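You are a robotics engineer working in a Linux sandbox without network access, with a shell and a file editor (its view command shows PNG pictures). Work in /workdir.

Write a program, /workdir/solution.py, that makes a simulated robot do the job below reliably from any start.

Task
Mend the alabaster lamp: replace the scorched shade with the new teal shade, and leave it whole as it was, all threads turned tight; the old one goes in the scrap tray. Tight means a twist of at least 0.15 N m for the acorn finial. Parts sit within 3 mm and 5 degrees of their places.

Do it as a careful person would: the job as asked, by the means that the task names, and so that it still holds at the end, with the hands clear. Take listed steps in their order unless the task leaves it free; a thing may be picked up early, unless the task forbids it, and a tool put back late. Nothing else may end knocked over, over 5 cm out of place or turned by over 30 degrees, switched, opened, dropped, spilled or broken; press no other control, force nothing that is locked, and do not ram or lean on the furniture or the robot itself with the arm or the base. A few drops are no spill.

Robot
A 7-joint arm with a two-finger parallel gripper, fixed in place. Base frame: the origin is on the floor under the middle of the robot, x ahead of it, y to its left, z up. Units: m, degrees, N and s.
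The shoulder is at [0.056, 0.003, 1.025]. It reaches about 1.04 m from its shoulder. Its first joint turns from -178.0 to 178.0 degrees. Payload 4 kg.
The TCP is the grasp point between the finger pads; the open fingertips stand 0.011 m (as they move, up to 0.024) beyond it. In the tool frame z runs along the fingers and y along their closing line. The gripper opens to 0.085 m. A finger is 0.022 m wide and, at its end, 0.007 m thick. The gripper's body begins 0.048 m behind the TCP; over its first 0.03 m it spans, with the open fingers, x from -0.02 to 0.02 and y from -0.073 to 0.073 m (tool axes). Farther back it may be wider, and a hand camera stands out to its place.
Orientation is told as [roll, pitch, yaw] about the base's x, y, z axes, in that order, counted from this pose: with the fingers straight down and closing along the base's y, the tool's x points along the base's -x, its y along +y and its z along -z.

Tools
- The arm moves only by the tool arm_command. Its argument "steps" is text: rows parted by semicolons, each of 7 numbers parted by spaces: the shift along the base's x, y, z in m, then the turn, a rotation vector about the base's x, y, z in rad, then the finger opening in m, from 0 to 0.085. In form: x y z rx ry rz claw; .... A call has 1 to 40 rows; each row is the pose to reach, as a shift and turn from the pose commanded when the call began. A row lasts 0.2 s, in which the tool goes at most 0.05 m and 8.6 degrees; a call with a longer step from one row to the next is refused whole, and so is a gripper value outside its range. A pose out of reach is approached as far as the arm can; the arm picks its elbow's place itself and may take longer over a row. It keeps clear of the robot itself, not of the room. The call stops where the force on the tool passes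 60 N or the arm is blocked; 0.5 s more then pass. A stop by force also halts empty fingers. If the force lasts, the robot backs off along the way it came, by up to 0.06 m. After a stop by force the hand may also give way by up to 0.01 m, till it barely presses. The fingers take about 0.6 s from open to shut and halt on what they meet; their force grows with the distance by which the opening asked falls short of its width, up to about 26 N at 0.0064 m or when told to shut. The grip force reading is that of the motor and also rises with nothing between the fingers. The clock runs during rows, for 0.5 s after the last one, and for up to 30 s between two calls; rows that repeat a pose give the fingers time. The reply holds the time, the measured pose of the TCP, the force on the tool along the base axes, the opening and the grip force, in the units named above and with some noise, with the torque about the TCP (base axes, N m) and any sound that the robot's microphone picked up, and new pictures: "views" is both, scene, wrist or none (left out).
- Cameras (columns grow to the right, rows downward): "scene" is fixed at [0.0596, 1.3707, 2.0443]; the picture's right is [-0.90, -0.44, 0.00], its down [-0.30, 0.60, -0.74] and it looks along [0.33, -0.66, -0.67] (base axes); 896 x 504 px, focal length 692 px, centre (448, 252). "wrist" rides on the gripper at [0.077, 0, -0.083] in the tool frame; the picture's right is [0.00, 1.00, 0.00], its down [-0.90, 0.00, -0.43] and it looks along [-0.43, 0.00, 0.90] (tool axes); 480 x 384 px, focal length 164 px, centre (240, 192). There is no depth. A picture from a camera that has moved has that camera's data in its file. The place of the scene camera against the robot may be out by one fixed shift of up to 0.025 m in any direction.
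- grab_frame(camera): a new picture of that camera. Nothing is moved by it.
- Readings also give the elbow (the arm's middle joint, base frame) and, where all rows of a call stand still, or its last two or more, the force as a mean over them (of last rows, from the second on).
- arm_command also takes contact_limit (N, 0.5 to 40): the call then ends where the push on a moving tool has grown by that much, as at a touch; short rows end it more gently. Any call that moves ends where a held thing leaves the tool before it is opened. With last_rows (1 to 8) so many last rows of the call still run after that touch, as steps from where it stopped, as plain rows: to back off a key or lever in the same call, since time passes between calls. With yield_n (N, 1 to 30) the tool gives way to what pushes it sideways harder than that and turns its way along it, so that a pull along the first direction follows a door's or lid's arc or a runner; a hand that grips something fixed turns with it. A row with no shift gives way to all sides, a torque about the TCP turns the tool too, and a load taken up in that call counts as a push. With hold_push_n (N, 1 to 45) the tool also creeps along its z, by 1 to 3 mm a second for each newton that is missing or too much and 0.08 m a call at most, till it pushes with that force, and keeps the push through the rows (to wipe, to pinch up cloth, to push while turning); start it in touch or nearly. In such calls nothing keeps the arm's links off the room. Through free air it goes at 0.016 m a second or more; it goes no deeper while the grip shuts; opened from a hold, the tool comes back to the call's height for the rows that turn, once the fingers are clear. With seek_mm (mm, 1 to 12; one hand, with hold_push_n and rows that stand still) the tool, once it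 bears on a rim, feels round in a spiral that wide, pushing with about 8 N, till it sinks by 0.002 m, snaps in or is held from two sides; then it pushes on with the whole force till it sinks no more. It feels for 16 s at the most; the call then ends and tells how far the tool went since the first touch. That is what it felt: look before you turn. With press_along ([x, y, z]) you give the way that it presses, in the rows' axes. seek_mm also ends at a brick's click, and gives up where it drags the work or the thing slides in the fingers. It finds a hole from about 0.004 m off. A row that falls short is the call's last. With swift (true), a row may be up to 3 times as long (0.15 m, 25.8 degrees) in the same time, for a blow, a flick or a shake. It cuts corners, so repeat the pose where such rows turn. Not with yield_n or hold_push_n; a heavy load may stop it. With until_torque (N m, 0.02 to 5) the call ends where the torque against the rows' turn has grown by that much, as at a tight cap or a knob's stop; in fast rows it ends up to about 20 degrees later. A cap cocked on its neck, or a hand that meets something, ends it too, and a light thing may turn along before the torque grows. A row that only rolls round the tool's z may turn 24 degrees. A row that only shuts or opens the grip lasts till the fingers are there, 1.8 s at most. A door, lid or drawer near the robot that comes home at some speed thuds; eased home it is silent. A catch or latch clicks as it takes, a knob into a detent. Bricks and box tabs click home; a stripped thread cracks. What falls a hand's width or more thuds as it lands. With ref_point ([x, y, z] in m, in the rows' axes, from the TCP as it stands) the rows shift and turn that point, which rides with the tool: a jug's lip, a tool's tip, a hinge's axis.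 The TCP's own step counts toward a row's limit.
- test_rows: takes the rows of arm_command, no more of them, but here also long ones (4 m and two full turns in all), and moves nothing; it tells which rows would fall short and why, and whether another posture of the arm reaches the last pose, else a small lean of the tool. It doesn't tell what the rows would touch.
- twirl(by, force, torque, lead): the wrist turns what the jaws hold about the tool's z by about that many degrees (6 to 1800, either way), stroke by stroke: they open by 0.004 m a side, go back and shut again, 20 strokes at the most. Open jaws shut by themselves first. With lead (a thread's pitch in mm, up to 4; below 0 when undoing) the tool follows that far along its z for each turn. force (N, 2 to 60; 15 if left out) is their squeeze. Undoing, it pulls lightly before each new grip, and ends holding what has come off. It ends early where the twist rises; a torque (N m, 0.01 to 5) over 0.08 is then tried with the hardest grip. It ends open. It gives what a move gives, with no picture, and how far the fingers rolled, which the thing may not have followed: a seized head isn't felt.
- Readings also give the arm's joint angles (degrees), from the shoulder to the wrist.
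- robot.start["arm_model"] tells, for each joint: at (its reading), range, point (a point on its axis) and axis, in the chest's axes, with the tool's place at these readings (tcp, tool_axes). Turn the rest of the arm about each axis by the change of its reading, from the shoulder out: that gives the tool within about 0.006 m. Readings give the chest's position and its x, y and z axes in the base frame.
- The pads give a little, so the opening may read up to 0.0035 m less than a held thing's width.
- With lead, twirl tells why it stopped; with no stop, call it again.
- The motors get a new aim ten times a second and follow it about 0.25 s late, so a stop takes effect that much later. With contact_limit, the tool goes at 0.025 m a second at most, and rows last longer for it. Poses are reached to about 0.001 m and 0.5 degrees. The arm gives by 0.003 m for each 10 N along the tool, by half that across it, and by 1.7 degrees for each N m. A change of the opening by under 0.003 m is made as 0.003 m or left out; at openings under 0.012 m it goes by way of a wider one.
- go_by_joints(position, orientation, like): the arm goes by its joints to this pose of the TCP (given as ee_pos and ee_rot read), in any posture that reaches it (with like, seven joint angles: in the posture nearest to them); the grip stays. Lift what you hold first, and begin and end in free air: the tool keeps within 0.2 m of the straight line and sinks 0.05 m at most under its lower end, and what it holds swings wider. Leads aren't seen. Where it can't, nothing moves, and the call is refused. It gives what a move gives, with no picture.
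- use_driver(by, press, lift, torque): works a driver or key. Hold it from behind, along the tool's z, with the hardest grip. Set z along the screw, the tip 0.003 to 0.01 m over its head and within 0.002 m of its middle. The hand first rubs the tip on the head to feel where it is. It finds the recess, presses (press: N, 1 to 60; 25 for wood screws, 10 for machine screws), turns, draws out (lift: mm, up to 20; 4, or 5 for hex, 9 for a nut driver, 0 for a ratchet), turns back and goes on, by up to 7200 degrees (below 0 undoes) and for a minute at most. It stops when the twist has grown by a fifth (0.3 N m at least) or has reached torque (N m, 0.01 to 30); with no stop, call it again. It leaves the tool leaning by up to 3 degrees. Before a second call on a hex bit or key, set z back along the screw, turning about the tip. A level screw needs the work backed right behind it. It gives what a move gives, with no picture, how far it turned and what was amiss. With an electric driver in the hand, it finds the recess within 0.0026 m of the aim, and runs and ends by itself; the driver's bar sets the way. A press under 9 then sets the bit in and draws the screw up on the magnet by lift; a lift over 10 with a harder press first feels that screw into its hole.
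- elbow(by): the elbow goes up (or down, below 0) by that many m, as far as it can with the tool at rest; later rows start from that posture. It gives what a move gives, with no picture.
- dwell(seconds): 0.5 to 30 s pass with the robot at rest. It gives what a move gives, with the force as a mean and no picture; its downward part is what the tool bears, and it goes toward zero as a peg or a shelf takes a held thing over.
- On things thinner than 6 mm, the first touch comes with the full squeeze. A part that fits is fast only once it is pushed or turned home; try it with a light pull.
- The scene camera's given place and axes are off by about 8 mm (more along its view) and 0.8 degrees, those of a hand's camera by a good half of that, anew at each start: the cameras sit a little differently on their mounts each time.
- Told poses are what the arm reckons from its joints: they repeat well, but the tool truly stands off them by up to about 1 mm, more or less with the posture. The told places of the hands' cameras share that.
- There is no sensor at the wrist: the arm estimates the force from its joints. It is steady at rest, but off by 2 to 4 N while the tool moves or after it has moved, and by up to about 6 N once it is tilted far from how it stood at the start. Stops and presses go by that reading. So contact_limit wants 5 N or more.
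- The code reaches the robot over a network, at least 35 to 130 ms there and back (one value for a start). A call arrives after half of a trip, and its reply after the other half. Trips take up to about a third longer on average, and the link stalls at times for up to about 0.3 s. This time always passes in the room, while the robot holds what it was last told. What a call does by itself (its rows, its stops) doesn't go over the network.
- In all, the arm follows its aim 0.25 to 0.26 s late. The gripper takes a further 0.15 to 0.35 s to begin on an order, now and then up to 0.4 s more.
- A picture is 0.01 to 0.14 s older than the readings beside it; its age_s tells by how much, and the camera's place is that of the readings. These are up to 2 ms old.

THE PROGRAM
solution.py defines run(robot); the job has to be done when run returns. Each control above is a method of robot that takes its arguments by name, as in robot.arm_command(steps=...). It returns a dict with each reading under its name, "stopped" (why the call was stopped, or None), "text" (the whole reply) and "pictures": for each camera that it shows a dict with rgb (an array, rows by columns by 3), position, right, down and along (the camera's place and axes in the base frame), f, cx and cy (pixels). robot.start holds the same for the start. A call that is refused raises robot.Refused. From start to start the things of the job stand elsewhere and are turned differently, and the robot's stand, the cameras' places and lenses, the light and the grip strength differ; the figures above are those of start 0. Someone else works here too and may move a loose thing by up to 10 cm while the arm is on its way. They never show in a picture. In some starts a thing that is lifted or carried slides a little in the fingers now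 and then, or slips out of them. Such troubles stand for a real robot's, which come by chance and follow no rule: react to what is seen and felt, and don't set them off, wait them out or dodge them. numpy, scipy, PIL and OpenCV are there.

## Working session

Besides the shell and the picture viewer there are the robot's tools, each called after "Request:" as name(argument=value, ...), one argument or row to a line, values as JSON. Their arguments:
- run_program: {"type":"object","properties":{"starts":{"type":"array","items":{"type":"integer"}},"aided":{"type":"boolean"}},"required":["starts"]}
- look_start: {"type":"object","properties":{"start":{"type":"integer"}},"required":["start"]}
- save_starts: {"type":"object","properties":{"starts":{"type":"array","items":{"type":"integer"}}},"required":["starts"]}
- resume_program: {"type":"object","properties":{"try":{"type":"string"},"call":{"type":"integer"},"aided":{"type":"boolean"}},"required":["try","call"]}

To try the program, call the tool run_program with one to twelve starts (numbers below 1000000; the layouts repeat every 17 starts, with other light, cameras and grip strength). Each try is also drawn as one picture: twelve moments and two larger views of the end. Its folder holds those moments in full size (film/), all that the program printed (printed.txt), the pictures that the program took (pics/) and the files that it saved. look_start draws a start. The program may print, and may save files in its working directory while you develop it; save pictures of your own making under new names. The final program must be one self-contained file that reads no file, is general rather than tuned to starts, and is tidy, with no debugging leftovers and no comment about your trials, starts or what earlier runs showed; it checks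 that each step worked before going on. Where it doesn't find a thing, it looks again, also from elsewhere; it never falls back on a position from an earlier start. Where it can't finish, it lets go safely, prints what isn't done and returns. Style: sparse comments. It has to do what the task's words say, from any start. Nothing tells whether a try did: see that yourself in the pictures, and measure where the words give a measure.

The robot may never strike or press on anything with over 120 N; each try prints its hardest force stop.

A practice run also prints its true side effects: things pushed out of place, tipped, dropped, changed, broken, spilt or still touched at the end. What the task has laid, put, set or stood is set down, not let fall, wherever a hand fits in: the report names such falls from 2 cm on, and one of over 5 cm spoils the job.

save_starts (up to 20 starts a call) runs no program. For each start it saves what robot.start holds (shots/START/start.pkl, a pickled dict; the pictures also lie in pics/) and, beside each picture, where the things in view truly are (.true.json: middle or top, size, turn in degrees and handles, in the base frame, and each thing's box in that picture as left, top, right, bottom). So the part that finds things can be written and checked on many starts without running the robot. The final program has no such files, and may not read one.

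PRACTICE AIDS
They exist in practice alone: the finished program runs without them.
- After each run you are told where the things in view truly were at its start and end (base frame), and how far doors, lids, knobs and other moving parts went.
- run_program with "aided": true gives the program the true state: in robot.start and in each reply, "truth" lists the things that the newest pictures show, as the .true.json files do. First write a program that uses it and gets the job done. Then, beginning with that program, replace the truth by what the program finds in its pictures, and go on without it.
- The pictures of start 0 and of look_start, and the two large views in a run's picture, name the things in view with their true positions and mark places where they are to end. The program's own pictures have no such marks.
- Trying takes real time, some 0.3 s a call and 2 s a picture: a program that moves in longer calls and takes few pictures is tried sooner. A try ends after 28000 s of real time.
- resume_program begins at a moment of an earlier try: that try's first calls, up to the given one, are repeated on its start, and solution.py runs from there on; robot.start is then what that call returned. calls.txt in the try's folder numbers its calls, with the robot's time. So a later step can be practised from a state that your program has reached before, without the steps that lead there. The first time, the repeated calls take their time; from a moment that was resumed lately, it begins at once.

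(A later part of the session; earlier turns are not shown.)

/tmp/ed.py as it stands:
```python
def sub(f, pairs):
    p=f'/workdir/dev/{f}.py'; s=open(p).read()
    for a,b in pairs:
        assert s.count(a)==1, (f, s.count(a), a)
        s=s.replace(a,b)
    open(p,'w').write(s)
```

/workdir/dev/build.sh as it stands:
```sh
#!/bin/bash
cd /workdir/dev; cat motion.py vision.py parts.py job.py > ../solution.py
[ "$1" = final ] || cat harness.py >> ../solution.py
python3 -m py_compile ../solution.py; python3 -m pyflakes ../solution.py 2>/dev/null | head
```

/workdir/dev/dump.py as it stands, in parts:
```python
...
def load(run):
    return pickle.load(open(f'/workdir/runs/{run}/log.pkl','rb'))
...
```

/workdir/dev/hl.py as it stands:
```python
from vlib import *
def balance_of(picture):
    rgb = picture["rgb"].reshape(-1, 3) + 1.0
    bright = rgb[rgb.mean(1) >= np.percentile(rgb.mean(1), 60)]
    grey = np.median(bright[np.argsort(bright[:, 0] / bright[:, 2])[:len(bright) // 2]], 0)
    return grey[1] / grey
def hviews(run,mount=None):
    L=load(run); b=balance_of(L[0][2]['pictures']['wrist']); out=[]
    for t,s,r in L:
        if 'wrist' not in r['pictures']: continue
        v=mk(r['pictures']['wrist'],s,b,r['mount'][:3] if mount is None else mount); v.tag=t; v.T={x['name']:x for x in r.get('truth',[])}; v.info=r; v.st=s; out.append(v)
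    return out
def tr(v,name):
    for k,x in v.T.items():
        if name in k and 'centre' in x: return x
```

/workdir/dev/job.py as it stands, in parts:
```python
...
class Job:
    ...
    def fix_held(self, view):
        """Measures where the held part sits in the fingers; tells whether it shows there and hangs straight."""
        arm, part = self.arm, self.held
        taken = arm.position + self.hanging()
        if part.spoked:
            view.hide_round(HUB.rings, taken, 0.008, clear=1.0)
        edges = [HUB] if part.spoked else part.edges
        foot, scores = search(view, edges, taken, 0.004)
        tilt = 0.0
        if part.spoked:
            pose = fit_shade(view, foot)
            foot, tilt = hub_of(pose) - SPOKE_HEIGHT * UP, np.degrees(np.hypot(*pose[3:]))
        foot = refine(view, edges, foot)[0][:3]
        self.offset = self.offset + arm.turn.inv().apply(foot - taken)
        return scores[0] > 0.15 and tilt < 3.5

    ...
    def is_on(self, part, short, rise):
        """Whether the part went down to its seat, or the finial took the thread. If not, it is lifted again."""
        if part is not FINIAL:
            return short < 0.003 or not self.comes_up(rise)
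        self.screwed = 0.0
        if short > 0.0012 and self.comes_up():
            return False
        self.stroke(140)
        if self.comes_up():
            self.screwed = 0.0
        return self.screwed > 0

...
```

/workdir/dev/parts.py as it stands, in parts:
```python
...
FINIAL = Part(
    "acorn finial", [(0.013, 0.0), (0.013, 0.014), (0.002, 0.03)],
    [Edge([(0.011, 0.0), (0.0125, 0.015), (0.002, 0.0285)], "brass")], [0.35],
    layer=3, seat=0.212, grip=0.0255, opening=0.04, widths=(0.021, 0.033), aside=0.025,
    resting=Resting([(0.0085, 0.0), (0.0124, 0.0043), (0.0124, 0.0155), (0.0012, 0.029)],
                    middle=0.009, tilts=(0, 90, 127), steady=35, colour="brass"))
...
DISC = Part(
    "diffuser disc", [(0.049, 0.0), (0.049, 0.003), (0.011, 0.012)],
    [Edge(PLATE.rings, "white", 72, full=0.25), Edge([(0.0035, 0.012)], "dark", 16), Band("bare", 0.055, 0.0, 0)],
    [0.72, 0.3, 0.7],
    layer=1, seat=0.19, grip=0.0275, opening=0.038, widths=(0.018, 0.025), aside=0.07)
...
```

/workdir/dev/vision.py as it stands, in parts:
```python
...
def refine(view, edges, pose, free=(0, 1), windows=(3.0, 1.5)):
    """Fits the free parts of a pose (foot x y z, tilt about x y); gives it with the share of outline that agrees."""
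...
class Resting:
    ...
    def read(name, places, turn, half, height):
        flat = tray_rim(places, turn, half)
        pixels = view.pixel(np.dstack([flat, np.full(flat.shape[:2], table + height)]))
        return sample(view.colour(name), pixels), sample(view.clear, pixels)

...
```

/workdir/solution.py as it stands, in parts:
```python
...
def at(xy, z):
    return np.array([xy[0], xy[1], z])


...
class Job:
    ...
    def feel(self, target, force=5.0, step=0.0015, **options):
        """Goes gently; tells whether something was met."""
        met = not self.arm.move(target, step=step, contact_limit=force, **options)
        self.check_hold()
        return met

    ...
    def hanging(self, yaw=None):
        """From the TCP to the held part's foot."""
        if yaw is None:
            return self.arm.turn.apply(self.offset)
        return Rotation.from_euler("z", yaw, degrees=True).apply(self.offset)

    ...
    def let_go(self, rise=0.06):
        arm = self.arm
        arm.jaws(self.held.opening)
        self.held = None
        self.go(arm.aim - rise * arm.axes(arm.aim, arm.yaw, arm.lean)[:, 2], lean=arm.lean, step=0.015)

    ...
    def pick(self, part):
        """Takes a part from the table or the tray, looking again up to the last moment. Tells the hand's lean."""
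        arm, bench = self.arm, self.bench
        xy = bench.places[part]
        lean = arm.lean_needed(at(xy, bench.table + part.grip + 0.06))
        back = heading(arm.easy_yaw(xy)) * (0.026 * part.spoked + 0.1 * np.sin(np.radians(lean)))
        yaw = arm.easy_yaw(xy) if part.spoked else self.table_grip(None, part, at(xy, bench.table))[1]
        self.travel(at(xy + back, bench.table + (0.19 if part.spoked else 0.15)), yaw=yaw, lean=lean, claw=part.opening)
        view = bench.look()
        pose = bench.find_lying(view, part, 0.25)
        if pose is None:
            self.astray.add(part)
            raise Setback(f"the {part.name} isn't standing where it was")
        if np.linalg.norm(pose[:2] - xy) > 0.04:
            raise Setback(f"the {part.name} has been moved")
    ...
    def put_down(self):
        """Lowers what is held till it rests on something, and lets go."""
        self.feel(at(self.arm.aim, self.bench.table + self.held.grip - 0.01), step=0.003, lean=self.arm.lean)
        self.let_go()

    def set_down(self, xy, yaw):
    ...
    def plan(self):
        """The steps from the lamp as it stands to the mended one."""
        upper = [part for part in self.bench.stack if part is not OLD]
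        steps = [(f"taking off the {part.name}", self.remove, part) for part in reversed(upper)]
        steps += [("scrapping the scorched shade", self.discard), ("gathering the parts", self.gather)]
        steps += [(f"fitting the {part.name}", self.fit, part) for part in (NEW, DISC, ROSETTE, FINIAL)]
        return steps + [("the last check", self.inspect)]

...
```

```bash
cd /workdir/dev; python3 - <<'E'
exec(open('/tmp/ed.py').read())
sub('job',[('''np.degrees(np.hypot(*pose[3:]))
        foot = refine''','''np.degrees(np.hypot(*pose[3:]))
        elif part is DISC:
            foot = refine(view, edges, foot, free=(0, 1, 2), windows=(5, 3, 1.5))[0][:3]
        foot = refine'''),
('''        """Whether the part went down to its seat, or the finial took the thread. If not, it is lifted again."""
        if part is not FINIAL:
            return short < 0.003 or''','''        """Whether the part went well down the stud, or the finial took the thread. If not, it is lifted again."""
        if part is not FINIAL:
            return short < 0.01 or''')])
E
./build.sh
```

```text
(no output)
```

Request:
run_program(
  starts=[114,119,120,121,122,123,124,125,126,127,128,129],
  aided=true,
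)

```text
start 114: the program ran to its end; ended at 720 s after 159 calls; force stops 0; side effects: none; picture: runs/037_start114/film.png
truly, at the start (base frame, m): new teal shade middle [0.549, 0.412, 0.792], turned -178.0 degrees; diffuser disc middle [0.57, 0.05, 0.936], turned -90.0 degrees; copper rosette middle [0.57, 0.05, 0.947], turned -90.0 degrees; acorn finial middle [0.57, 0.05, 0.967], turned -90.0 degrees; scorched shade middle [0.57, 0.051, 0.878], turned -90.0 degrees; scrap tray top [0.55, -0.27, 0.743], turned -90.0 degrees; pygmy bulb middle [0.57, 0.05, 0.859], turned -90.0 degrees; scrap tray middle [0.55, -0.27, 0.755], turned -90.0 degrees; alabaster lamp base middle [0.57, 0.05, 0.85], turned -90.0 degrees
truly, at the end (base frame, m): new teal shade middle [0.57, 0.049, 0.878], turned 150.0 degrees; diffuser disc middle [0.57, 0.05, 0.936], turned -87.0 degrees; copper rosette middle [0.57, 0.05, 0.947], turned -90.0 degrees; acorn finial middle [0.57, 0.049, 0.967], turned -53.0 degrees; scorched shade middle [0.549, -0.257, 0.796], turned -125.0 degrees; scrap tray top [0.55, -0.27, 0.743], turned -90.0 degrees; pygmy bulb middle [0.57, 0.049, 0.859], turned -90.0 degrees; alabaster lamp base middle [0.57, 0.049, 0.85], turned -90.0 degrees
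The lamp is mended.

start 119: the program ran to its end; ended at 867 s after 207 calls; force stops 0; side effects: none; picture: runs/037_start119/film.png
truly, at the start (base frame, m): new teal shade middle [0.655, 0.508, 0.792], turned 167.0 degrees; diffuser disc middle [0.62, 0.2, 0.936], turned -90.0 degrees; copper rosette middle [0.62, 0.2, 0.947], turned -90.0 degrees; acorn finial middle [0.62, 0.2, 0.967], turned -90.0 degrees; scorched shade middle [0.62, 0.201, 0.878], turned -90.0 degrees; scrap tray top [0.6, -0.12, 0.743], turned -90.0 degrees; pygmy bulb middle [0.62, 0.2, 0.859], turned -90.0 degrees
truly, at the end (base frame, m): new teal shade middle [0.619, 0.2, 0.878], turned 149.0 degrees; diffuser disc middle [0.619, 0.2, 0.936], turned -90.0 degrees; copper rosette middle [0.62, 0.2, 0.947], turned -95.0 degrees; acorn finial middle [0.619, 0.2, 0.967], turned -62.0 degrees; scorched shade middle [0.606, -0.119, 0.796], turned -123.0 degrees; pygmy bulb middle [0.619, 0.2, 0.859], turned -89.0 degrees; alabaster lamp base middle [0.619, 0.2, 0.85], turned -89.0 degrees
Trying again: the copper rosette isn't where it was.
The lamp is mended.

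start 120: the program ran to its end; ended at 973 s after 237 calls; force stops 0; side effects: none; picture: runs/037_start120/film.png
truly, at the start (base frame, m): new teal shade middle [0.515, 0.488, 0.792], turned -60.0 degrees; diffuser disc middle [0.57, 0.2, 0.936], turned -90.0 degrees; copper rosette middle [0.57, 0.2, 0.947], turned -90.0 degrees; acorn finial middle [0.57, 0.2, 0.967], turned -90.0 degrees; scorched shade middle [0.57, 0.201, 0.878], turned -90.0 degrees; scrap tray top [0.55, -0.12, 0.743], turned -90.0 degrees; pygmy bulb middle [0.57, 0.2, 0.859], turned -90.0 degrees
truly, at the end (base frame, m): new teal shade middle [0.57, 0.201, 0.878], turned -90.0 degrees; diffuser disc middle [0.57, 0.2, 0.936], turned -115.0 degrees; copper rosette middle [0.569, 0.2, 0.947], turned -78.0 degrees; acorn finial middle [0.569, 0.199, 0.967], turned -177.0 degrees; scorched shade middle [0.547, -0.109, 0.796], turned -126.0 degrees; scrap tray top [0.55, -0.12, 0.743], turned -90.0 degrees; pygmy bulb middle [0.569, 0.199, 0.859], turned -91.0 degrees; alabaster lamp base middle [0.569, 0.199, 0.85], turned -91.0 degrees
Trying again: the copper rosette left the fingers.
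Trying again: the acorn finial left the fingers.
The lamp is mended.

start 121: the program ran to its end; ended at 789 s after 176 calls; force stops 0; side effects: none; picture: runs/037_start121/film.png
truly, at the start (base frame, m): new teal shade middle [0.735, 0.466, 0.792], turned 157.0 degrees; diffuser disc middle [0.67, 0.15, 0.936], turned -90.0 degrees; copper rosette middle [0.67, 0.15, 0.947], turned -90.0 degrees; acorn finial middle [0.67, 0.15, 0.967], turned -90.0 degrees; scorched shade middle [0.67, 0.151, 0.878], turned -90.0 degrees; scrap tray top [0.65, -0.17, 0.743], turned -90.0 degrees; pygmy bulb middle [0.67, 0.15, 0.859], turned -90.0 degrees
truly, at the end (base frame, m): new teal shade middle [0.67, 0.148, 0.878], turned 29.0 degrees; diffuser disc middle [0.67, 0.148, 0.936], turned -88.0 degrees; copper rosette middle [0.67, 0.149, 0.947], turned -89.0 degrees; acorn finial middle [0.67, 0.148, 0.967], turned -80.0 degrees; scorched shade middle [0.648, -0.166, 0.796], turned -121.0 degrees; pygmy bulb middle [0.67, 0.148, 0.859], turned -90.0 degrees; alabaster lamp base middle [0.67, 0.148, 0.85], turned -90.0 degrees
The lamp is mended.

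start 122: the program ran to its end; ended at 730 s after 160 calls; force stops 0; side effects: none; picture: runs/037_start122/film.png
truly, at the start (base frame, m): new teal shade middle [0.623, 0.249, 0.792], turned -42.0 degrees; diffuser disc middle [0.62, 0.0, 0.936], turned -90.0 degrees; copper rosette middle [0.62, 0.0, 0.947], turned -90.0 degrees; acorn finial middle [0.62, 0.0, 0.967], turned -90.0 degrees; scorched shade middle [0.62, 0.001, 0.878], turned -90.0 degrees; scrap tray top [0.6, -0.32, 0.743], turned -90.0 degrees; pygmy bulb middle [0.62, 0.0, 0.859], turned -90.0 degrees; alabaster lamp base middle [0.62, 0.0, 0.85], turned -90.0 degrees
truly, at the end (base frame, m): new teal shade middle [0.62, 0.0, 0.878], turned -89.0 degrees; diffuser disc middle [0.62, 0.0, 0.936], turned -90.0 degrees; copper rosette middle [0.621, 0.001, 0.947], turned -85.0 degrees; acorn finial middle [0.62, 0.0, 0.967], turned -111.0 degrees; scorched shade middle [0.604, -0.31, 0.796], turned -121.0 degrees; scrap tray top [0.6, -0.32, 0.743], turned -90.0 degrees; pygmy bulb middle [0.62, 0.0, 0.859], turned -90.0 degrees; alabaster lamp base middle [0.62, 0.0, 0.85], turned -90.0 degrees
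The lamp is mended.

start 123: the program ran to its end; ended at 800 s after 187 calls; force stops 0; side effects: none; picture: runs/037_start123/film.png
truly, at the start (base frame, m): new teal shade middle [0.637, 0.495, 0.792], turned -27.0 degrees; diffuser disc middle [0.67, 0.2, 0.936], turned -90.0 degrees; copper rosette middle [0.67, 0.2, 0.947], turned -90.0 degrees; acorn finial middle [0.67, 0.2, 0.967], turned -90.0 degrees; scorched shade middle [0.67, 0.201, 0.878], turned -90.0 degrees; scrap tray top [0.65, -0.12, 0.743], turned -90.0 degrees
truly, at the end (base frame, m): new teal shade middle [0.666, 0.202, 0.878], turned -88.0 degrees; diffuser disc middle [0.666, 0.201, 0.936], turned -89.0 degrees; copper rosette middle [0.666, 0.201, 0.947], turned -100.0 degrees; acorn finial middle [0.666, 0.201, 0.967], turned -58.0 degrees; scorched shade middle [0.65, -0.116, 0.796], turned -120.0 degrees; pygmy bulb middle [0.666, 0.201, 0.859], turned -89.0 degrees
Trying again: the copper rosette left the fingers.
The lamp is mended.

start 124: the program ran to its end; ended at 750 s after 176 calls; force stops 0; side effects: none; picture: runs/037_start124/film.png
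truly, at the start (base frame, m): new teal shade middle [0.627, 0.257, 0.792], turned -14.0 degrees; diffuser disc middle [0.57, 0.05, 0.936], turned -90.0 degrees; copper rosette middle [0.57, 0.05, 0.947], turned -90.0 degrees; acorn finial middle [0.57, 0.05, 0.967], turned -90.0 degrees; scorched shade middle [0.57, 0.051, 0.878], turned -90.0 degrees; scrap tray top [0.55, -0.27, 0.743], turned -90.0 degrees
truly, at the end (base frame, m): new teal shade middle [0.57, 0.052, 0.878], turned -90.0 degrees; diffuser disc middle [0.57, 0.051, 0.936], turned -136.0 degrees; copper rosette middle [0.57, 0.051, 0.947], turned -82.0 degrees; acorn finial middle [0.57, 0.051, 0.967], turned -105.0 degrees; scorched shade middle [0.549, -0.257, 0.796], turned -125.0 degrees; scrap tray top [0.55, -0.27, 0.743], turned -90.0 degrees; pygmy bulb middle [0.57, 0.051, 0.859], turned -90.0 degrees; alabaster lamp base middle [0.57, 0.051, 0.85], turned -90.0 degrees
Trying again: the diffuser disc isn't where it was.
Trying again: the diffuser disc has been moved.
The lamp is mended.

start 125: the program ran to its end; ended at 762 s after 160 calls; force stops 0; side effects: none; picture: runs/037_start125/film.png
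truly, at the start (base frame, m): new teal shade middle [0.476, 0.346, 0.792], turned -162.0 degrees; diffuser disc middle [0.57, 0.05, 0.936], turned -90.0 degrees; copper rosette middle [0.57, 0.05, 0.947], turned -90.0 degrees; acorn finial middle [0.57, 0.05, 0.967], turned -90.0 degrees; scorched shade middle [0.57, 0.051, 0.878], turned -90.0 degrees; scrap tray top [0.55, -0.27, 0.743], turned -90.0 degrees; pygmy bulb middle [0.57, 0.05, 0.859], turned -90.0 degrees; alabaster lamp base middle [0.57, 0.05, 0.85], turned -90.0 degrees
truly, at the end (base frame, m): new teal shade middle [0.57, 0.048, 0.878], turned 150.0 degrees; diffuser disc middle [0.569, 0.049, 0.936], turned -88.0 degrees; copper rosette middle [0.569, 0.049, 0.947], turned -85.0 degrees; acorn finial middle [0.569, 0.049, 0.967], turned -54.0 degrees; scorched shade middle [0.549, -0.259, 0.796], turned -125.0 degrees; scrap tray top [0.55, -0.27, 0.743], turned -90.0 degrees; alabaster lamp base middle [0.569, 0.049, 0.85], turned -90.0 degrees
The lamp is mended.

start 126: the program ran to its end; ended at 803 s after 184 calls; force stops 0; side effects: none; picture: runs/037_start126/film.png
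truly, at the start (base frame, m): new teal shade middle [0.629, 0.245, 0.792], turned 80.0 degrees; diffuser disc middle [0.67, 0.0, 0.936], turned -90.0 degrees; copper rosette middle [0.67, 0.0, 0.947], turned -90.0 degrees; acorn finial middle [0.67, 0.0, 0.967], turned -90.0 degrees; scorched shade middle [0.67, 0.001, 0.878], turned -90.0 degrees; scrap tray top [0.65, -0.32, 0.743], turned -90.0 degrees
truly, at the end (base frame, m): new teal shade middle [0.668, -0.002, 0.878], turned 30.0 degrees; diffuser disc middle [0.668, -0.001, 0.936], turned -96.0 degrees; copper rosette middle [0.669, -0.002, 0.947], turned -75.0 degrees; acorn finial middle [0.669, -0.001, 0.967], turned -60.0 degrees; scorched shade middle [0.648, -0.308, 0.796], turned -118.0 degrees; scrap tray top [0.65, -0.32, 0.743], turned -90.0 degrees; pygmy bulb middle [0.669, -0.001, 0.859], turned -90.0 degrees; alabaster lamp base middle [0.669, -0.001, 0.85], turned -90.0 degrees
Trying again: the copper rosette isn't where it was.
The lamp is mended.

start 127: the program ran to its end; ended at 734 s after 160 calls; force stops 0; side effects: none; picture: runs/037_start127/film.png
truly, at the start (base frame, m): new teal shade middle [0.559, 0.483, 0.792], turned 37.0 degrees; diffuser disc middle [0.62, 0.15, 0.936], turned -90.0 degrees; copper rosette middle [0.62, 0.15, 0.947], turned -90.0 degrees; acorn finial middle [0.62, 0.15, 0.967], turned -90.0 degrees; scorched shade middle [0.62, 0.151, 0.878], turned -90.0 degrees; scrap tray top [0.6, -0.17, 0.743], turned -90.0 degrees; pygmy bulb middle [0.62, 0.15, 0.859], turned -90.0 degrees; alabaster lamp base middle [0.62, 0.15, 0.85], turned -90.0 degrees
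truly, at the end (base frame, m): new teal shade middle [0.621, 0.149, 0.878], turned -91.0 degrees; diffuser disc middle [0.621, 0.148, 0.936], turned -91.0 degrees; copper rosette middle [0.621, 0.148, 0.947], turned -100.0 degrees; acorn finial middle [0.62, 0.148, 0.967], turned -49.0 degrees; scorched shade middle [0.598, -0.167, 0.796], turned -124.0 degrees; scrap tray top [0.6, -0.17, 0.743], turned -90.0 degrees; pygmy bulb middle [0.62, 0.148, 0.859], turned -91.0 degrees; alabaster lamp base middle [0.62, 0.148, 0.85], turned -91.0 degrees
The lamp is mended.

start 128: the program ran to its end; ended at 722 s after 161 calls; force stops 0; side effects: none; picture: runs/037_start128/film.png
truly, at the start (base frame, m): new teal shade middle [0.531, 0.414, 0.792], turned -149.0 degrees; diffuser disc middle [0.52, 0.15, 0.936], turned -90.0 degrees; copper rosette middle [0.52, 0.15, 0.947], turned -90.0 degrees; acorn finial middle [0.52, 0.15, 0.967], turned -90.0 degrees; scorched shade middle [0.52, 0.151, 0.878], turned -90.0 degrees; scrap tray top [0.5, -0.17, 0.743], turned -90.0 degrees; scrap tray middle [0.5, -0.17, 0.755], turned -90.0 degrees
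truly, at the end (base frame, m): new teal shade middle [0.521, 0.15, 0.878], turned 150.0 degrees; diffuser disc middle [0.52, 0.151, 0.936], turned -90.0 degrees; copper rosette middle [0.52, 0.151, 0.947], turned -91.0 degrees; acorn finial middle [0.52, 0.15, 0.967], turned -54.0 degrees; scorched shade middle [0.502, -0.16, 0.796], turned -129.0 degrees; scrap tray top [0.5, -0.17, 0.743], turned -90.0 degrees; pygmy bulb middle [0.52, 0.15, 0.859], turned -91.0 degrees; alabaster lamp base middle [0.52, 0.15, 0.85], turned -91.0 degrees
The lamp is mended.

start 129: the program ran to its end; ended at 739 s after 160 calls; force stops 0; side effects: none; picture: runs/037_start129/film.png
truly, at the start (base frame, m): new teal shade middle [0.503, 0.443, 0.792], turned 155.0 degrees; diffuser disc middle [0.57, 0.15, 0.936], turned -90.0 degrees; copper rosette middle [0.57, 0.15, 0.947], turned -90.0 degrees; acorn finial middle [0.57, 0.15, 0.967], turned -90.0 degrees; scorched shade middle [0.57, 0.151, 0.878], turned -90.0 degrees; scrap tray top [0.55, -0.17, 0.743], turned -90.0 degrees
truly, at the end (base frame, m): new teal shade middle [0.57, 0.149, 0.878], turned 30.0 degrees; diffuser disc middle [0.571, 0.15, 0.936], turned -89.0 degrees; copper rosette middle [0.571, 0.149, 0.947], turned -88.0 degrees; acorn finial middle [0.571, 0.149, 0.967], turned -52.0 degrees; scorched shade middle [0.553, -0.169, 0.796], turned -127.0 degrees; pygmy bulb middle [0.571, 0.149, 0.859], turned -90.0 degrees; alabaster lamp base middle [0.571, 0.149, 0.85], turned -90.0 degrees
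The lamp is mended.
```

```bash
cd /workdir/dev; python3 - <<'E'
from hl import *
import glob,os
for d in sorted(glob.glob('/workdir/runs/03[57]_*')):
    run=os.path.basename(d); seq=[]; p0=None
    for t,s,r in load(run):
        b=[x for x in r.get('truth',[]) if ('bulb' in x['name'] or 'base' in x['name']) and 'centre' in x]
        if not b: continue
        p=np.array(b[0]['centre'][:2]); p0=p if p0 is None else p0
        q=tuple(np.round((p-p0)*1000).astype(int).tolist())
        if not seq or seq[-1][1]!=q: seq.append((t[:14],q))
    if max(np.hypot(*q) for _,q in seq)>1.5: print(run[-3:],seq[1:])
E
grep "twirl\|stroke\|ffini:put_on" ../runs/037_start123/trace.txt | cut -c1-120
```

```text
107 [('rshadO:inspect', (-1, 2))]
113 [('rfini:lay_asid', (-1, 0)), ('rshadO:inspect', (-1, 2))]
121 [('rshadO:inspect', (0, -2))]
123 [('rrose:regain', (-4, 0)), ('rshadO:inspect', (-4, 1))]
126 [('rfini:lay_asid', (-2, -1)), ('rshadO:inspect', (-1, -1))]
127 [('rfini:lay_asid', (0, -1)), ('rshadO:inspect', (0, -2))]
124 rfini:unscrew twirl [0.6701, 0.1989, 0.9804] [-0.4, -0.6, -2.0] w0.0407 F[1.8, 0.0, -0.1]   -880.0
194 rfini:unscrew twirl [0.6705, 0.1984, 0.9829] [0.6, -0.5, 7.6] w0.0407 F[1.5, -0.2, 1.7]   -730.0
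247 rfini:unscrew twirl [0.6701, 0.1979, 0.9842] [0.7, 0.5, -72.6] w0.0407 F[0.8, 0.3, -1.3]   -460.0
258 rfini:unscrew>stroke  [0.6704, 0.1993, 0.9831] [0.1, 0.0, 68.4] w0.0266 F[2.4, -0.7, -1.6]   
262 rfini:unscrew>stroke  [0.6701, 0.1994, 0.9844] [0.2, 0.0, -176.7] w0.0266 F[1.4, -0.6, -2.5]   
262 rfini:unscrew>stroke  [0.6699, 0.1995, 0.9834] [0.2, 0.0, -176.8] w0.0266 F[0.9, -0.9, -1.0]   
572 ffini:put_on>over_lamp  [0.6406, 0.1927, 1.0008] [0.2, -0.3, -161.6] w0.0266 F[-0.1, 0.3, 0.6]   
575 ffini:put_on  [0.6651, 0.1994, 0.9904] [0.2, -0.3, -161.7] w0.0266 F[0.5, 0.6, 0.4]   
578 ffini:put_on>feel  [0.6652, 0.1992, 0.9831] [0.0, 0.0, -161.7] w0.0266 F[0.8, -0.6, 2.2]   
578 ffini:put_on>is_on>stroke  [0.6652, 0.1992, 0.9831] [0.0, 0.0, -161.7] w0.0266 F[0.9, -0.6, 2.2]   
583 ffini:put_on>is_on>stroke  [0.6665, 0.2006, 0.983] [0.0, -0.6, 58.7] w0.0266 F[4.6, 0.8, 1.2]   
584 ffini:put_on>is_on>stroke  [0.6666, 0.2006, 0.983] [0.0, -0.6, 58.7] w0.0266 F[4.6, 0.9, 1.3]   
587 ffini:put_on>is_on>comes_up>feel  [0.6654, 0.1999, 0.9833] [0.2, -0.5, 58.7] w0.0266 F[2.3, 0.4, -3.2] stopped in ro
588 ffini:put_on>is_on>comes_up  [0.6654, 0.1999, 0.9833] [0.1, -0.5, 58.7] w0.0266 F[3.0, 1.4, -2.5]   
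648 ffini:screw twirl [0.6664, 0.2002, 0.9825] [-0.2, -0.7, 38.0] w0.0407 F[1.4, -0.5, -0.4]   740.0
708 ffini:screw twirl [0.6658, 0.2002, 0.9807] [-0.8, -0.5, 27.3] w0.0403 F[1.4, 0.4, 1.1]   730.0
774 ffini:screw twirl [0.6657, 0.1999, 0.9802] [0.4, 1.0, -147.7] w0.0385 F[2.4, -0.4, 0.9] the twist at the wrist rose 
786 ffini:screw twirl [0.6656, 0.1998, 0.9804] [0.3, 1.0, -148.2] w0.0385 F[0.6, 0.1, -0.9] the twist at the wrist rose 
```

```bash
cd /workdir/runs; grep -n "rrose" 037_start123/trace.txt | head -12 | cut -c1-200; grep -n "rrose\|fix_lamp" 037_start123/trace.txt | grep fix_lamp | head -5; for s in 120 123; do grep "ffini:screw twirl" 037_start$s/trace.txt | awk '{print $NF}' | tr '\n' ' '; echo; done; for d in 03[57]_*; do grep "ffini:screw twirl" $d/trace.txt | tail -1 | awk '{printf "%s ", $6}'; done
```

```text
46:287 rrose:take_off>over_lamp  [0.6701, 0.1994, 1.0141] [0.1, -0.2, -161.6] w0.0459 F[1.1, -0.2, 0.1]   
49:291 rrose:take_off>feel  [0.6703, 0.2, 0.9667] [0.0, -0.2, -161.7] w0.0459 F[0.7, 0.2, -0.9]   
50:292 rrose:take_off>shut_on  [0.6704, 0.1998, 0.9668] [0.1, -0.2, -161.7] w0.0337 F[1.4, -1.2, 0.7]   
51:294 rrose:take_off>comes_up>feel  [0.6708, 0.1991, 0.9762] [0.1, -0.2, -161.8] w0.0056 F[2.4, -1.9, -1.9] stopped in row 6: the held thing left the tool; the commanded pose is   
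52:296 rrose:regain  [0.6705, 0.1996, 1.0288] [0.1, -0.4, -161.7] w0.0851 F[1.1, 0.1, -0.3]   
55:298 rrose:take_off>over_lamp  [0.6708, 0.1996, 1.0151] [0.1, -0.4, -161.7] w0.0462 F[1.4, -1.1, 0.8]   
58:302 rrose:take_off>feel  [0.6666, 0.1994, 0.9671] [0.1, -0.4, -161.7] w0.0462 F[0.5, -2.0, 0.7]   
59:305 rrose:take_off>shut_on  [0.6665, 0.1994, 0.9674] [0.1, -0.4, -161.7] w0.0337 F[0.4, -2.0, 0.7]   
60:308 rrose:take_off>comes_up>feel  [0.6665, 0.1991, 0.9934] [0.1, -0.4, -161.7] w0.0337 F[2.3, 0.1, -0.4]   
61:308 rrose:take_off  [0.6665, 0.1991, 0.993] [0.1, -0.4, -161.7] w0.0337 F[2.4, 0.1, -0.4]   
65:313 rrose:lay_aside>set_down  [0.7204, 0.0594, 0.8758] [0.0, -0.3, 115.5] w0.0337 F[1.6, -0.9, 0.2]   
66:318 rrose:lay_aside>set_down>feel  [0.7204, 0.0591, 0.7871] [0.1, -0.3, 115.5] w0.0337 F[0.8, 0.8, 0.4]   
23:    fix_lamp: True [669.8, 199.5] err[-0.2, -0.5] tilt0
48:    fix_lamp: True [670.4, 199.9] err[0.4, -0.1] tilt0
57:    fix_lamp: True [665.6, 200.2] err[-0.4, 0.2] tilt0
74:    fix_lamp: True [665.5, 200.1] err[-0.5, 0.1] tilt0
92:    fix_lamp: True [666.0, 200.7] err[-0.0, 0.7] tilt0
770.0 720.0 541.0 2.0 
740.0 730.0 593.0 0.0 
0.9771] 0.9789] 0.9787] 0.9795] 0.9791] 0.9761] 0.9761] 0.9769] 0.981] 0.9796] 0.9799] 0.9795] 0.9764] 0.9798] 0.9807] 0.9794] 0.9795] 0.9804] 0.979] 0.9795] 0.9785] 0.979] 0.9761] 0.9798] 
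```

```bash
cd /workdir/dev; python3 - <<'E'
exec(open('/tmp/ed.py').read())
sub('job',[('''        self.feel(at(self.arm.aim, self.bench.table + self.held.grip - 0.01), step=0.003, lean=self.arm.lean)
        self.let_go()
''','''        arm, bench = self.arm, self.bench
        self.feel(at(arm.aim, bench.table + self.held.grip - 0.01), step=0.003, lean=arm.lean)
        bench.places[self.held] = (arm.position + self.hanging())[:2]
        self.let_go()
''')])
E
./build.sh final; cd ..; python3 - <<'E'
import ast,re,collections
s=open('solution.py').read(); t=ast.parse(s)
print('lines',s.count('\n'),'long',[i+1 for i,l in enumerate(s.split('\n')) if len(l)>120])
words=collections.Counter(re.findall(r'[A-Za-z_]\w*',s))
defs=[n.name for n in ast.walk(t) if isinstance(n,(ast.FunctionDef,ast.ClassDef))]+[x.id for n in t.body if isinstance(n,ast.Assign) for x in n.targets if isinstance(x,ast.Name)]
print('unused',[d for d in defs if words[d]<2])
for f in ast.walk(t):
    if isinstance(f,ast.FunctionDef):
        st={n.id for n in ast.walk(f) if isinstance(n,ast.Name) and isinstance(n.ctx,ast.Store)}|{a.arg for a in f.args.args}
        ld={n.id for n in ast.walk(f) if isinstance(n,ast.Name) and isinstance(n.ctx,ast.Load)}
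        u=st-ld-{'_','self'}
        if u: print(f.name,u)
E
grep -n -i "truth\|open(\|pickle\|imwrite\|trial\|debug\|#" solution.py; grep -n "print(" solution.py; tail -48 solution.py; cp solution.py dev/final_1.py
```

```text
lines 1466 long []
unused []
contrast {'slack'}
583:# The hand and wrist as balls (x, y, z, radius) in the tool's frame.
837:    # Moving
904:    # Taking hold
981:    # What has fallen
1128:    # The lamp
1364:    # The steps
1371:                print(f"Trying again: {setback}.")
1461:                print(f"Taking the shade off again: {reason}.")
1463:        print("The lamp is mended.")
1465:        print(f"Stopped: {reason}. Not done: {', '.join(step[0] for step in steps)}.")
    def inspect(self):
        self.discard()
        view = self.over_lamp(0.29, claw=OPEN)
        if not (self.sits(view, FINIAL) and self.sits(view, DISC)):
            raise Trouble("the lamp doesn't look whole")

    def leave_in_tray(self):
        self.travel(at(self.bench.tray[0], self.clear_height()))
        self.put_down()

    def plan(self):
        """The steps from the lamp as it stands to the mended one."""
        upper = [part for part in self.bench.stack if part is not OLD]
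        steps = [(f"taking off the {part.name}", self.remove, part) for part in reversed(upper)]
        steps += [("scrapping the scorched shade", self.discard), ("gathering the parts", self.gather)]
        steps += [(f"fitting the {part.name}", self.fit, part) for part in (NEW, DISC, ROSETTE, FINIAL)]
        return steps + [("the last check", self.inspect)]

    def withdraw(self):
        """Sets down what is held, and takes the hand clear."""
        arm = self.arm
        for way in (self.lay_aside, self.leave_in_tray, self.put_down):
            with suppress(Trouble, arm.robot.Refused):
                if self.held:
                    way()
        with suppress(arm.robot.Refused):
            arm.move(at(arm.aim, max(arm.aim[2], arm.shoulder[2] + 0.03)))
            arm.move(arm.shoulder + at(0.42 * heading(arm.azimuth(arm.aim)), 0.15), claw=OPEN)


def run(robot):
    job = Job(robot)
    steps = [("finding the things", job.bench.survey)] + job.plan()
    fresh_starts = 1
    try:
        while steps:
            try:
                job.attempt(*steps[0][1:])
                steps.pop(0)
            except Mislaid as reason:
                if not fresh_starts or NEW not in job.bench.stack or FINIAL in job.bench.stack:
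                    raise
                print(f"Taking the shade off again: {reason}.")
                steps, fresh_starts = job.plan(), fresh_starts - 1
        print("The lamp is mended.")
    except (Trouble, robot.Refused) as reason:
        print(f"Stopped: {reason}. Not done: {', '.join(step[0] for step in steps)}.")
    job.withdraw()
```

```bash
cd /workdir/dev; python3 - <<'E'
exec(open('/tmp/ed.py').read())
sub('job',[("    fresh_starts = 1\n","    may_strip = True\n"),("if not fresh_starts or","if not may_strip or"),("steps, fresh_starts = job.plan(), fresh_starts - 1","steps, may_strip = job.plan(), False")])
E
./build.sh final; cp ../solution.py final_1.py
```

```text
(no output)
```

Request:
run_program(
  starts=[1001,1002,1003,1004,1005,1006,1007,1008,1009,1010],
)

```text
start 1001: the program ran to its end; ended at 736 s after 160 calls; force stops 0; side effects: none; picture: runs/038_start1001/film.png
truly, at the start (base frame, m): new teal shade middle [0.634, 0.387, 0.792], turned -87.0 degrees; diffuser disc middle [0.72, 0.05, 0.936], turned -90.0 degrees; copper rosette middle [0.72, 0.05, 0.947], turned -90.0 degrees; acorn finial middle [0.72, 0.05, 0.967], turned -90.0 degrees; scorched shade middle [0.72, 0.051, 0.878], turned -90.0 degrees; scrap tray top [0.7, -0.27, 0.743], turned -90.0 degrees
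truly, at the end (base frame, m): new teal shade middle [0.72, 0.049, 0.878], turned 150.0 degrees; diffuser disc middle [0.72, 0.049, 0.936], turned -78.0 degrees; copper rosette middle [0.719, 0.049, 0.947], turned -86.0 degrees; acorn finial middle [0.719, 0.05, 0.967], turned -57.0 degrees; scorched shade middle [0.697, -0.261, 0.796], turned -118.0 degrees; scrap tray top [0.7, -0.27, 0.743], turned -90.0 degrees; pygmy bulb middle [0.719, 0.05, 0.859], turned -91.0 degrees
The lamp is mended.

start 1002: the program ran to its end; ended at 723 s after 162 calls; force stops 0; side effects: none; picture: runs/038_start1002/film.png
truly, at the start (base frame, m): new teal shade middle [0.586, 0.328, 0.792], turned -117.0 degrees; diffuser disc middle [0.57, 0.05, 0.936], turned -90.0 degrees; copper rosette middle [0.57, 0.05, 0.947], turned -90.0 degrees; acorn finial middle [0.57, 0.05, 0.967], turned -90.0 degrees; scorched shade middle [0.57, 0.051, 0.878], turned -90.0 degrees; scrap tray top [0.55, -0.27, 0.743], turned -90.0 degrees; pygmy bulb middle [0.57, 0.05, 0.859], turned -90.0 degrees; scrap tray middle [0.55, -0.27, 0.755], turned -90.0 degrees; alabaster lamp base middle [0.57, 0.05, 0.85], turned -90.0 degrees
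truly, at the end (base frame, m): new teal shade middle [0.571, 0.05, 0.878], turned 151.0 degrees; diffuser disc middle [0.57, 0.05, 0.936], turned -78.0 degrees; copper rosette middle [0.57, 0.051, 0.947], turned -93.0 degrees; acorn finial middle [0.57, 0.051, 0.967], turned -64.0 degrees; scorched shade middle [0.554, -0.261, 0.796], turned -124.0 degrees; scrap tray top [0.55, -0.27, 0.743], turned -90.0 degrees; alabaster lamp base middle [0.57, 0.051, 0.85], turned -90.0 degrees
The lamp is mended.

start 1003: the program ran to its end; ended at 795 s after 191 calls; force stops 0; side effects: none; picture: runs/038_start1003/film.png
truly, at the start (base frame, m): new teal shade middle [0.655, 0.508, 0.792], turned 167.0 degrees; diffuser disc middle [0.62, 0.2, 0.936], turned -90.0 degrees; copper rosette middle [0.62, 0.2, 0.947], turned -90.0 degrees; acorn finial middle [0.62, 0.2, 0.967], turned -90.0 degrees; scorched shade middle [0.62, 0.201, 0.878], turned -90.0 degrees; scrap tray top [0.6, -0.12, 0.743], turned -90.0 degrees; pygmy bulb middle [0.62, 0.2, 0.859], turned -90.0 degrees
truly, at the end (base frame, m): new teal shade middle [0.62, 0.2, 0.878], turned 152.0 degrees; diffuser disc middle [0.619, 0.2, 0.936], turned -88.0 degrees; copper rosette middle [0.619, 0.2, 0.947], turned -70.0 degrees; acorn finial middle [0.619, 0.2, 0.967], turned -77.0 degrees; scorched shade middle [0.601, -0.115, 0.796], turned -123.0 degrees; scrap tray top [0.6, -0.12, 0.743], turned -90.0 degrees; pygmy bulb middle [0.619, 0.2, 0.859], turned -89.0 degrees; alabaster lamp base middle [0.619, 0.2, 0.85], turned -89.0 degrees
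The lamp is mended.

start 1004: the program ran to its end; ended at 913 s after 239 calls; force stops 0; side effects: none; picture: runs/038_start1004/film.png
truly, at the start (base frame, m): new teal shade middle [0.515, 0.488, 0.792], turned -60.0 degrees; diffuser disc middle [0.57, 0.2, 0.936], turned -90.0 degrees; copper rosette middle [0.57, 0.2, 0.947], turned -90.0 degrees; acorn finial middle [0.57, 0.2, 0.967], turned -90.0 degrees; scorched shade middle [0.57, 0.201, 0.878], turned -90.0 degrees; scrap tray top [0.55, -0.12, 0.743], turned -90.0 degrees; pygmy bulb middle [0.57, 0.2, 0.859], turned -90.0 degrees; scrap tray middle [0.55, -0.12, 0.755], turned -90.0 degrees; alabaster lamp base middle [0.57, 0.2, 0.85], turned -90.0 degrees
truly, at the end (base frame, m): new teal shade middle [0.57, 0.201, 0.878], turned -90.0 degrees; diffuser disc middle [0.57, 0.199, 0.936], turned -90.0 degrees; copper rosette middle [0.57, 0.199, 0.947], turned -88.0 degrees; acorn finial middle [0.57, 0.199, 0.967], turned 144.0 degrees; scorched shade middle [0.547, -0.114, 0.796], turned -127.0 degrees; scrap tray top [0.55, -0.12, 0.743], turned -90.0 degrees; pygmy bulb middle [0.57, 0.199, 0.859], turned -90.0 degrees; alabaster lamp base middle [0.57, 0.199, 0.85], turned -90.0 degrees
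Trying again: the teal shade doesn't go on to the stud as it is held.
Trying again: the acorn finial isn't where it was.
The lamp is mended.

start 1005: the program ran to its end; ended at 803 s after 184 calls; force stops 0; side effects: none; picture: runs/038_start1005/film.png
truly, at the start (base frame, m): new teal shade middle [0.735, 0.466, 0.792], turned 157.0 degrees; diffuser disc middle [0.67, 0.15, 0.936], turned -90.0 degrees; copper rosette middle [0.67, 0.15, 0.947], turned -90.0 degrees; acorn finial middle [0.67, 0.15, 0.967], turned -90.0 degrees; scorched shade middle [0.67, 0.151, 0.878], turned -90.0 degrees; scrap tray top [0.65, -0.17, 0.743], turned -90.0 degrees
truly, at the end (base frame, m): new teal shade middle [0.671, 0.15, 0.878], turned 175.0 degrees; diffuser disc middle [0.67, 0.15, 0.936], turned -70.0 degrees; copper rosette middle [0.671, 0.15, 0.947], turned -95.0 degrees; acorn finial middle [0.67, 0.149, 0.967], turned -48.0 degrees; scorched shade middle [0.647, -0.162, 0.796], turned -94.0 degrees; scrap tray top [0.65, -0.17, 0.743], turned -90.0 degrees; pygmy bulb middle [0.67, 0.149, 0.859], turned -63.0 degrees
The lamp is mended.

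start 1006: the program ran to its end; ended at 725 s after 161 calls; force stops 0; side effects: none; picture: runs/038_start1006/film.png
truly, at the start (base frame, m): new teal shade middle [0.623, 0.249, 0.792], turned -42.0 degrees; diffuser disc middle [0.62, 0.0, 0.936], turned -90.0 degrees; copper rosette middle [0.62, 0.0, 0.947], turned -90.0 degrees; acorn finial middle [0.62, 0.0, 0.967], turned -90.0 degrees; scorched shade middle [0.62, 0.001, 0.878], turned -90.0 degrees; scrap tray top [0.6, -0.32, 0.743], turned -90.0 degrees; pygmy bulb middle [0.62, 0.0, 0.859], turned -90.0 degrees
truly, at the end (base frame, m): new teal shade middle [0.621, 0.001, 0.878], turned -89.0 degrees; diffuser disc middle [0.621, 0.0, 0.936], turned -80.0 degrees; copper rosette middle [0.62, 0.0, 0.947], turned -89.0 degrees; acorn finial middle [0.62, 0.0, 0.967], turned -117.0 degrees; scorched shade middle [0.601, -0.303, 0.796], turned -121.0 degrees; scrap tray top [0.6, -0.32, 0.743], turned -90.0 degrees; pygmy bulb middle [0.62, 0.0, 0.859], turned -90.0 degrees; alabaster lamp base middle [0.62, 0.0, 0.85], turned -90.0 degrees
The lamp is mended.

start 1007: the program ran to its end; ended at 761 s after 174 calls; force stops 0; side effects: none; picture: runs/038_start1007/film.png
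truly, at the start (base frame, m): new teal shade middle [0.637, 0.495, 0.792], turned -27.0 degrees; diffuser disc middle [0.67, 0.2, 0.936], turned -90.0 degrees; copper rosette middle [0.67, 0.2, 0.947], turned -90.0 degrees; acorn finial middle [0.67, 0.2, 0.967], turned -90.0 degrees; scorched shade middle [0.67, 0.201, 0.878], turned -90.0 degrees; scrap tray top [0.65, -0.12, 0.743], turned -90.0 degrees; pygmy bulb middle [0.67, 0.2, 0.859], turned -90.0 degrees
truly, at the end (base frame, m): new teal shade middle [0.669, 0.201, 0.878], turned -94.0 degrees; diffuser disc middle [0.669, 0.199, 0.936], turned -93.0 degrees; copper rosette middle [0.669, 0.199, 0.947], turned -94.0 degrees; acorn finial middle [0.669, 0.2, 0.967], turned -58.0 degrees; scorched shade middle [0.65, -0.119, 0.796], turned -121.0 degrees; scrap tray top [0.65, -0.12, 0.743], turned -90.0 degrees; pygmy bulb middle [0.669, 0.2, 0.859], turned -95.0 degrees
The lamp is mended.

start 1008: the program ran to its end; ended at 803 s after 193 calls; force stops 0; side effects: none; picture: runs/038_start1008/film.png
truly, at the start (base frame, m): new teal shade middle [0.627, 0.257, 0.792], turned -14.0 degrees; diffuser disc middle [0.57, 0.05, 0.936], turned -90.0 degrees; copper rosette middle [0.57, 0.05, 0.947], turned -90.0 degrees; acorn finial middle [0.57, 0.05, 0.967], turned -90.0 degrees; scorched shade middle [0.57, 0.051, 0.878], turned -90.0 degrees; scrap tray top [0.55, -0.27, 0.743], turned -90.0 degrees; pygmy bulb middle [0.57, 0.05, 0.859], turned -90.0 degrees
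truly, at the end (base frame, m): new teal shade middle [0.571, 0.053, 0.878], turned -90.0 degrees; diffuser disc middle [0.57, 0.052, 0.936], turned -58.0 degrees; copper rosette middle [0.57, 0.052, 0.947], turned -84.0 degrees; acorn finial middle [0.57, 0.052, 0.967], turned -61.0 degrees; scorched shade middle [0.55, -0.261, 0.796], turned -125.0 degrees; scrap tray top [0.55, -0.27, 0.743], turned -90.0 degrees; pygmy bulb middle [0.57, 0.052, 0.859], turned -90.0 degrees; alabaster lamp base middle [0.57, 0.052, 0.85], turned -90.0 degrees
Trying again: the acorn finial isn't where it was.
The lamp is mended.

start 1009: the program ran to its end; ended at 733 s after 168 calls; force stops 0; side effects: none; picture: runs/038_start1009/film.png
truly, at the start (base frame, m): new teal shade middle [0.476, 0.346, 0.792], turned -162.0 degrees; diffuser disc middle [0.57, 0.05, 0.936], turned -90.0 degrees; copper rosette middle [0.57, 0.05, 0.947], turned -90.0 degrees; acorn finial middle [0.57, 0.05, 0.967], turned -90.0 degrees; scorched shade middle [0.57, 0.051, 0.878], turned -90.0 degrees; scrap tray top [0.55, -0.27, 0.743], turned -90.0 degrees; pygmy bulb middle [0.57, 0.05, 0.859], turned -90.0 degrees
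truly, at the end (base frame, m): new teal shade middle [0.57, 0.048, 0.878], turned 147.0 degrees; diffuser disc middle [0.57, 0.049, 0.936], turned -88.0 degrees; copper rosette middle [0.57, 0.049, 0.947], turned -88.0 degrees; acorn finial middle [0.569, 0.049, 0.967], turned -56.0 degrees; scorched shade middle [0.553, -0.265, 0.796], turned -125.0 degrees; pygmy bulb middle [0.569, 0.049, 0.859], turned -93.0 degrees; alabaster lamp base middle [0.569, 0.049, 0.85], turned -93.0 degrees
The lamp is mended.

start 1010: the program ran to its end; ended at 740 s after 165 calls; force stops 0; side effects: none; picture: runs/038_start1010/film.png
truly, at the start (base frame, m): new teal shade middle [0.629, 0.245, 0.792], turned 80.0 degrees; diffuser disc middle [0.67, 0.0, 0.936], turned -90.0 degrees; copper rosette middle [0.67, 0.0, 0.947], turned -90.0 degrees; acorn finial middle [0.67, 0.0, 0.967], turned -90.0 degrees; scorched shade middle [0.67, 0.001, 0.878], turned -90.0 degrees; scrap tray top [0.65, -0.32, 0.743], turned -90.0 degrees
truly, at the end (base frame, m): new teal shade middle [0.669, -0.002, 0.878], turned 29.0 degrees; diffuser disc middle [0.67, -0.001, 0.936], turned -91.0 degrees; copper rosette middle [0.67, -0.001, 0.947], turned -90.0 degrees; acorn finial middle [0.669, -0.001, 0.967], turned -60.0 degrees; scorched shade middle [0.649, -0.315, 0.796], turned -119.0 degrees; pygmy bulb middle [0.669, -0.001, 0.859], turned -91.0 degrees; alabaster lamp base middle [0.669, -0.001, 0.85], turned -91.0 degrees
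The lamp is mended.
```

```bash
cd /workdir/runs/038_start1005; ls . film | head -30; sed -n 14,40p calls.txt | cut -c1-200; echo; sed -n 14,34p ../038_start1006/calls.txt | cut -c1-120
```

```text
.:
calls.txt
film
film.png
pics
printed.txt
solution.py

film:
00_0s.png
01_16s.png
02_43s.png
03_192s.png
04_274s.png
05_309s.png
06_365s.png
07_407s.png
08_487s.png
09_543s.png
10_714s.png
11_803s.png
14 26.5 s arm_command
15 34.7 s arm_command
16 36.8 s arm_command
17 39.4 s arm_command
18 39.5 s grab_frame
19 43.0 s arm_command
20 121.4 s twirl
21 192.2 s twirl
22 244.6 s twirl
23 245.8 s arm_command
24 253.0 s arm_command
25 254.6 s arm_command
26 255.4 s arm_command
27 259.4 s arm_command
28 260.3 s arm_command
29 262.7 s arm_command
30 263.5 s arm_command
31 263.6 s grab_frame
32 268.8 s arm_command
33 270.1 s elbow
34 274.3 s arm_command
35 278.6 s arm_command
36 280.2 s arm_command
37 281.6 s arm_command
38 281.8 s grab_frame
39 287.2 s arm_command
40 287.3 s grab_frame

14 27.4 s arm_command
15 35.2 s arm_command
16 37.2 s arm_command
17 39.8 s arm_command
18 39.9 s grab_frame
19 43.2 s arm_command
20 120.8 s twirl
21 192.0 s twirl
22 244.3 s twirl
23 245.5 s arm_command
24 252.4 s arm_command
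25 254.0 s arm_command
26 254.7 s arm_command
27 258.7 s arm_command
28 259.4 s arm_command
29 261.8 s arm_command
30 262.5 s arm_command
31 262.5 s grab_frame
32 266.5 s arm_command
33 270.7 s arm_command
34 274.9 s arm_command
```

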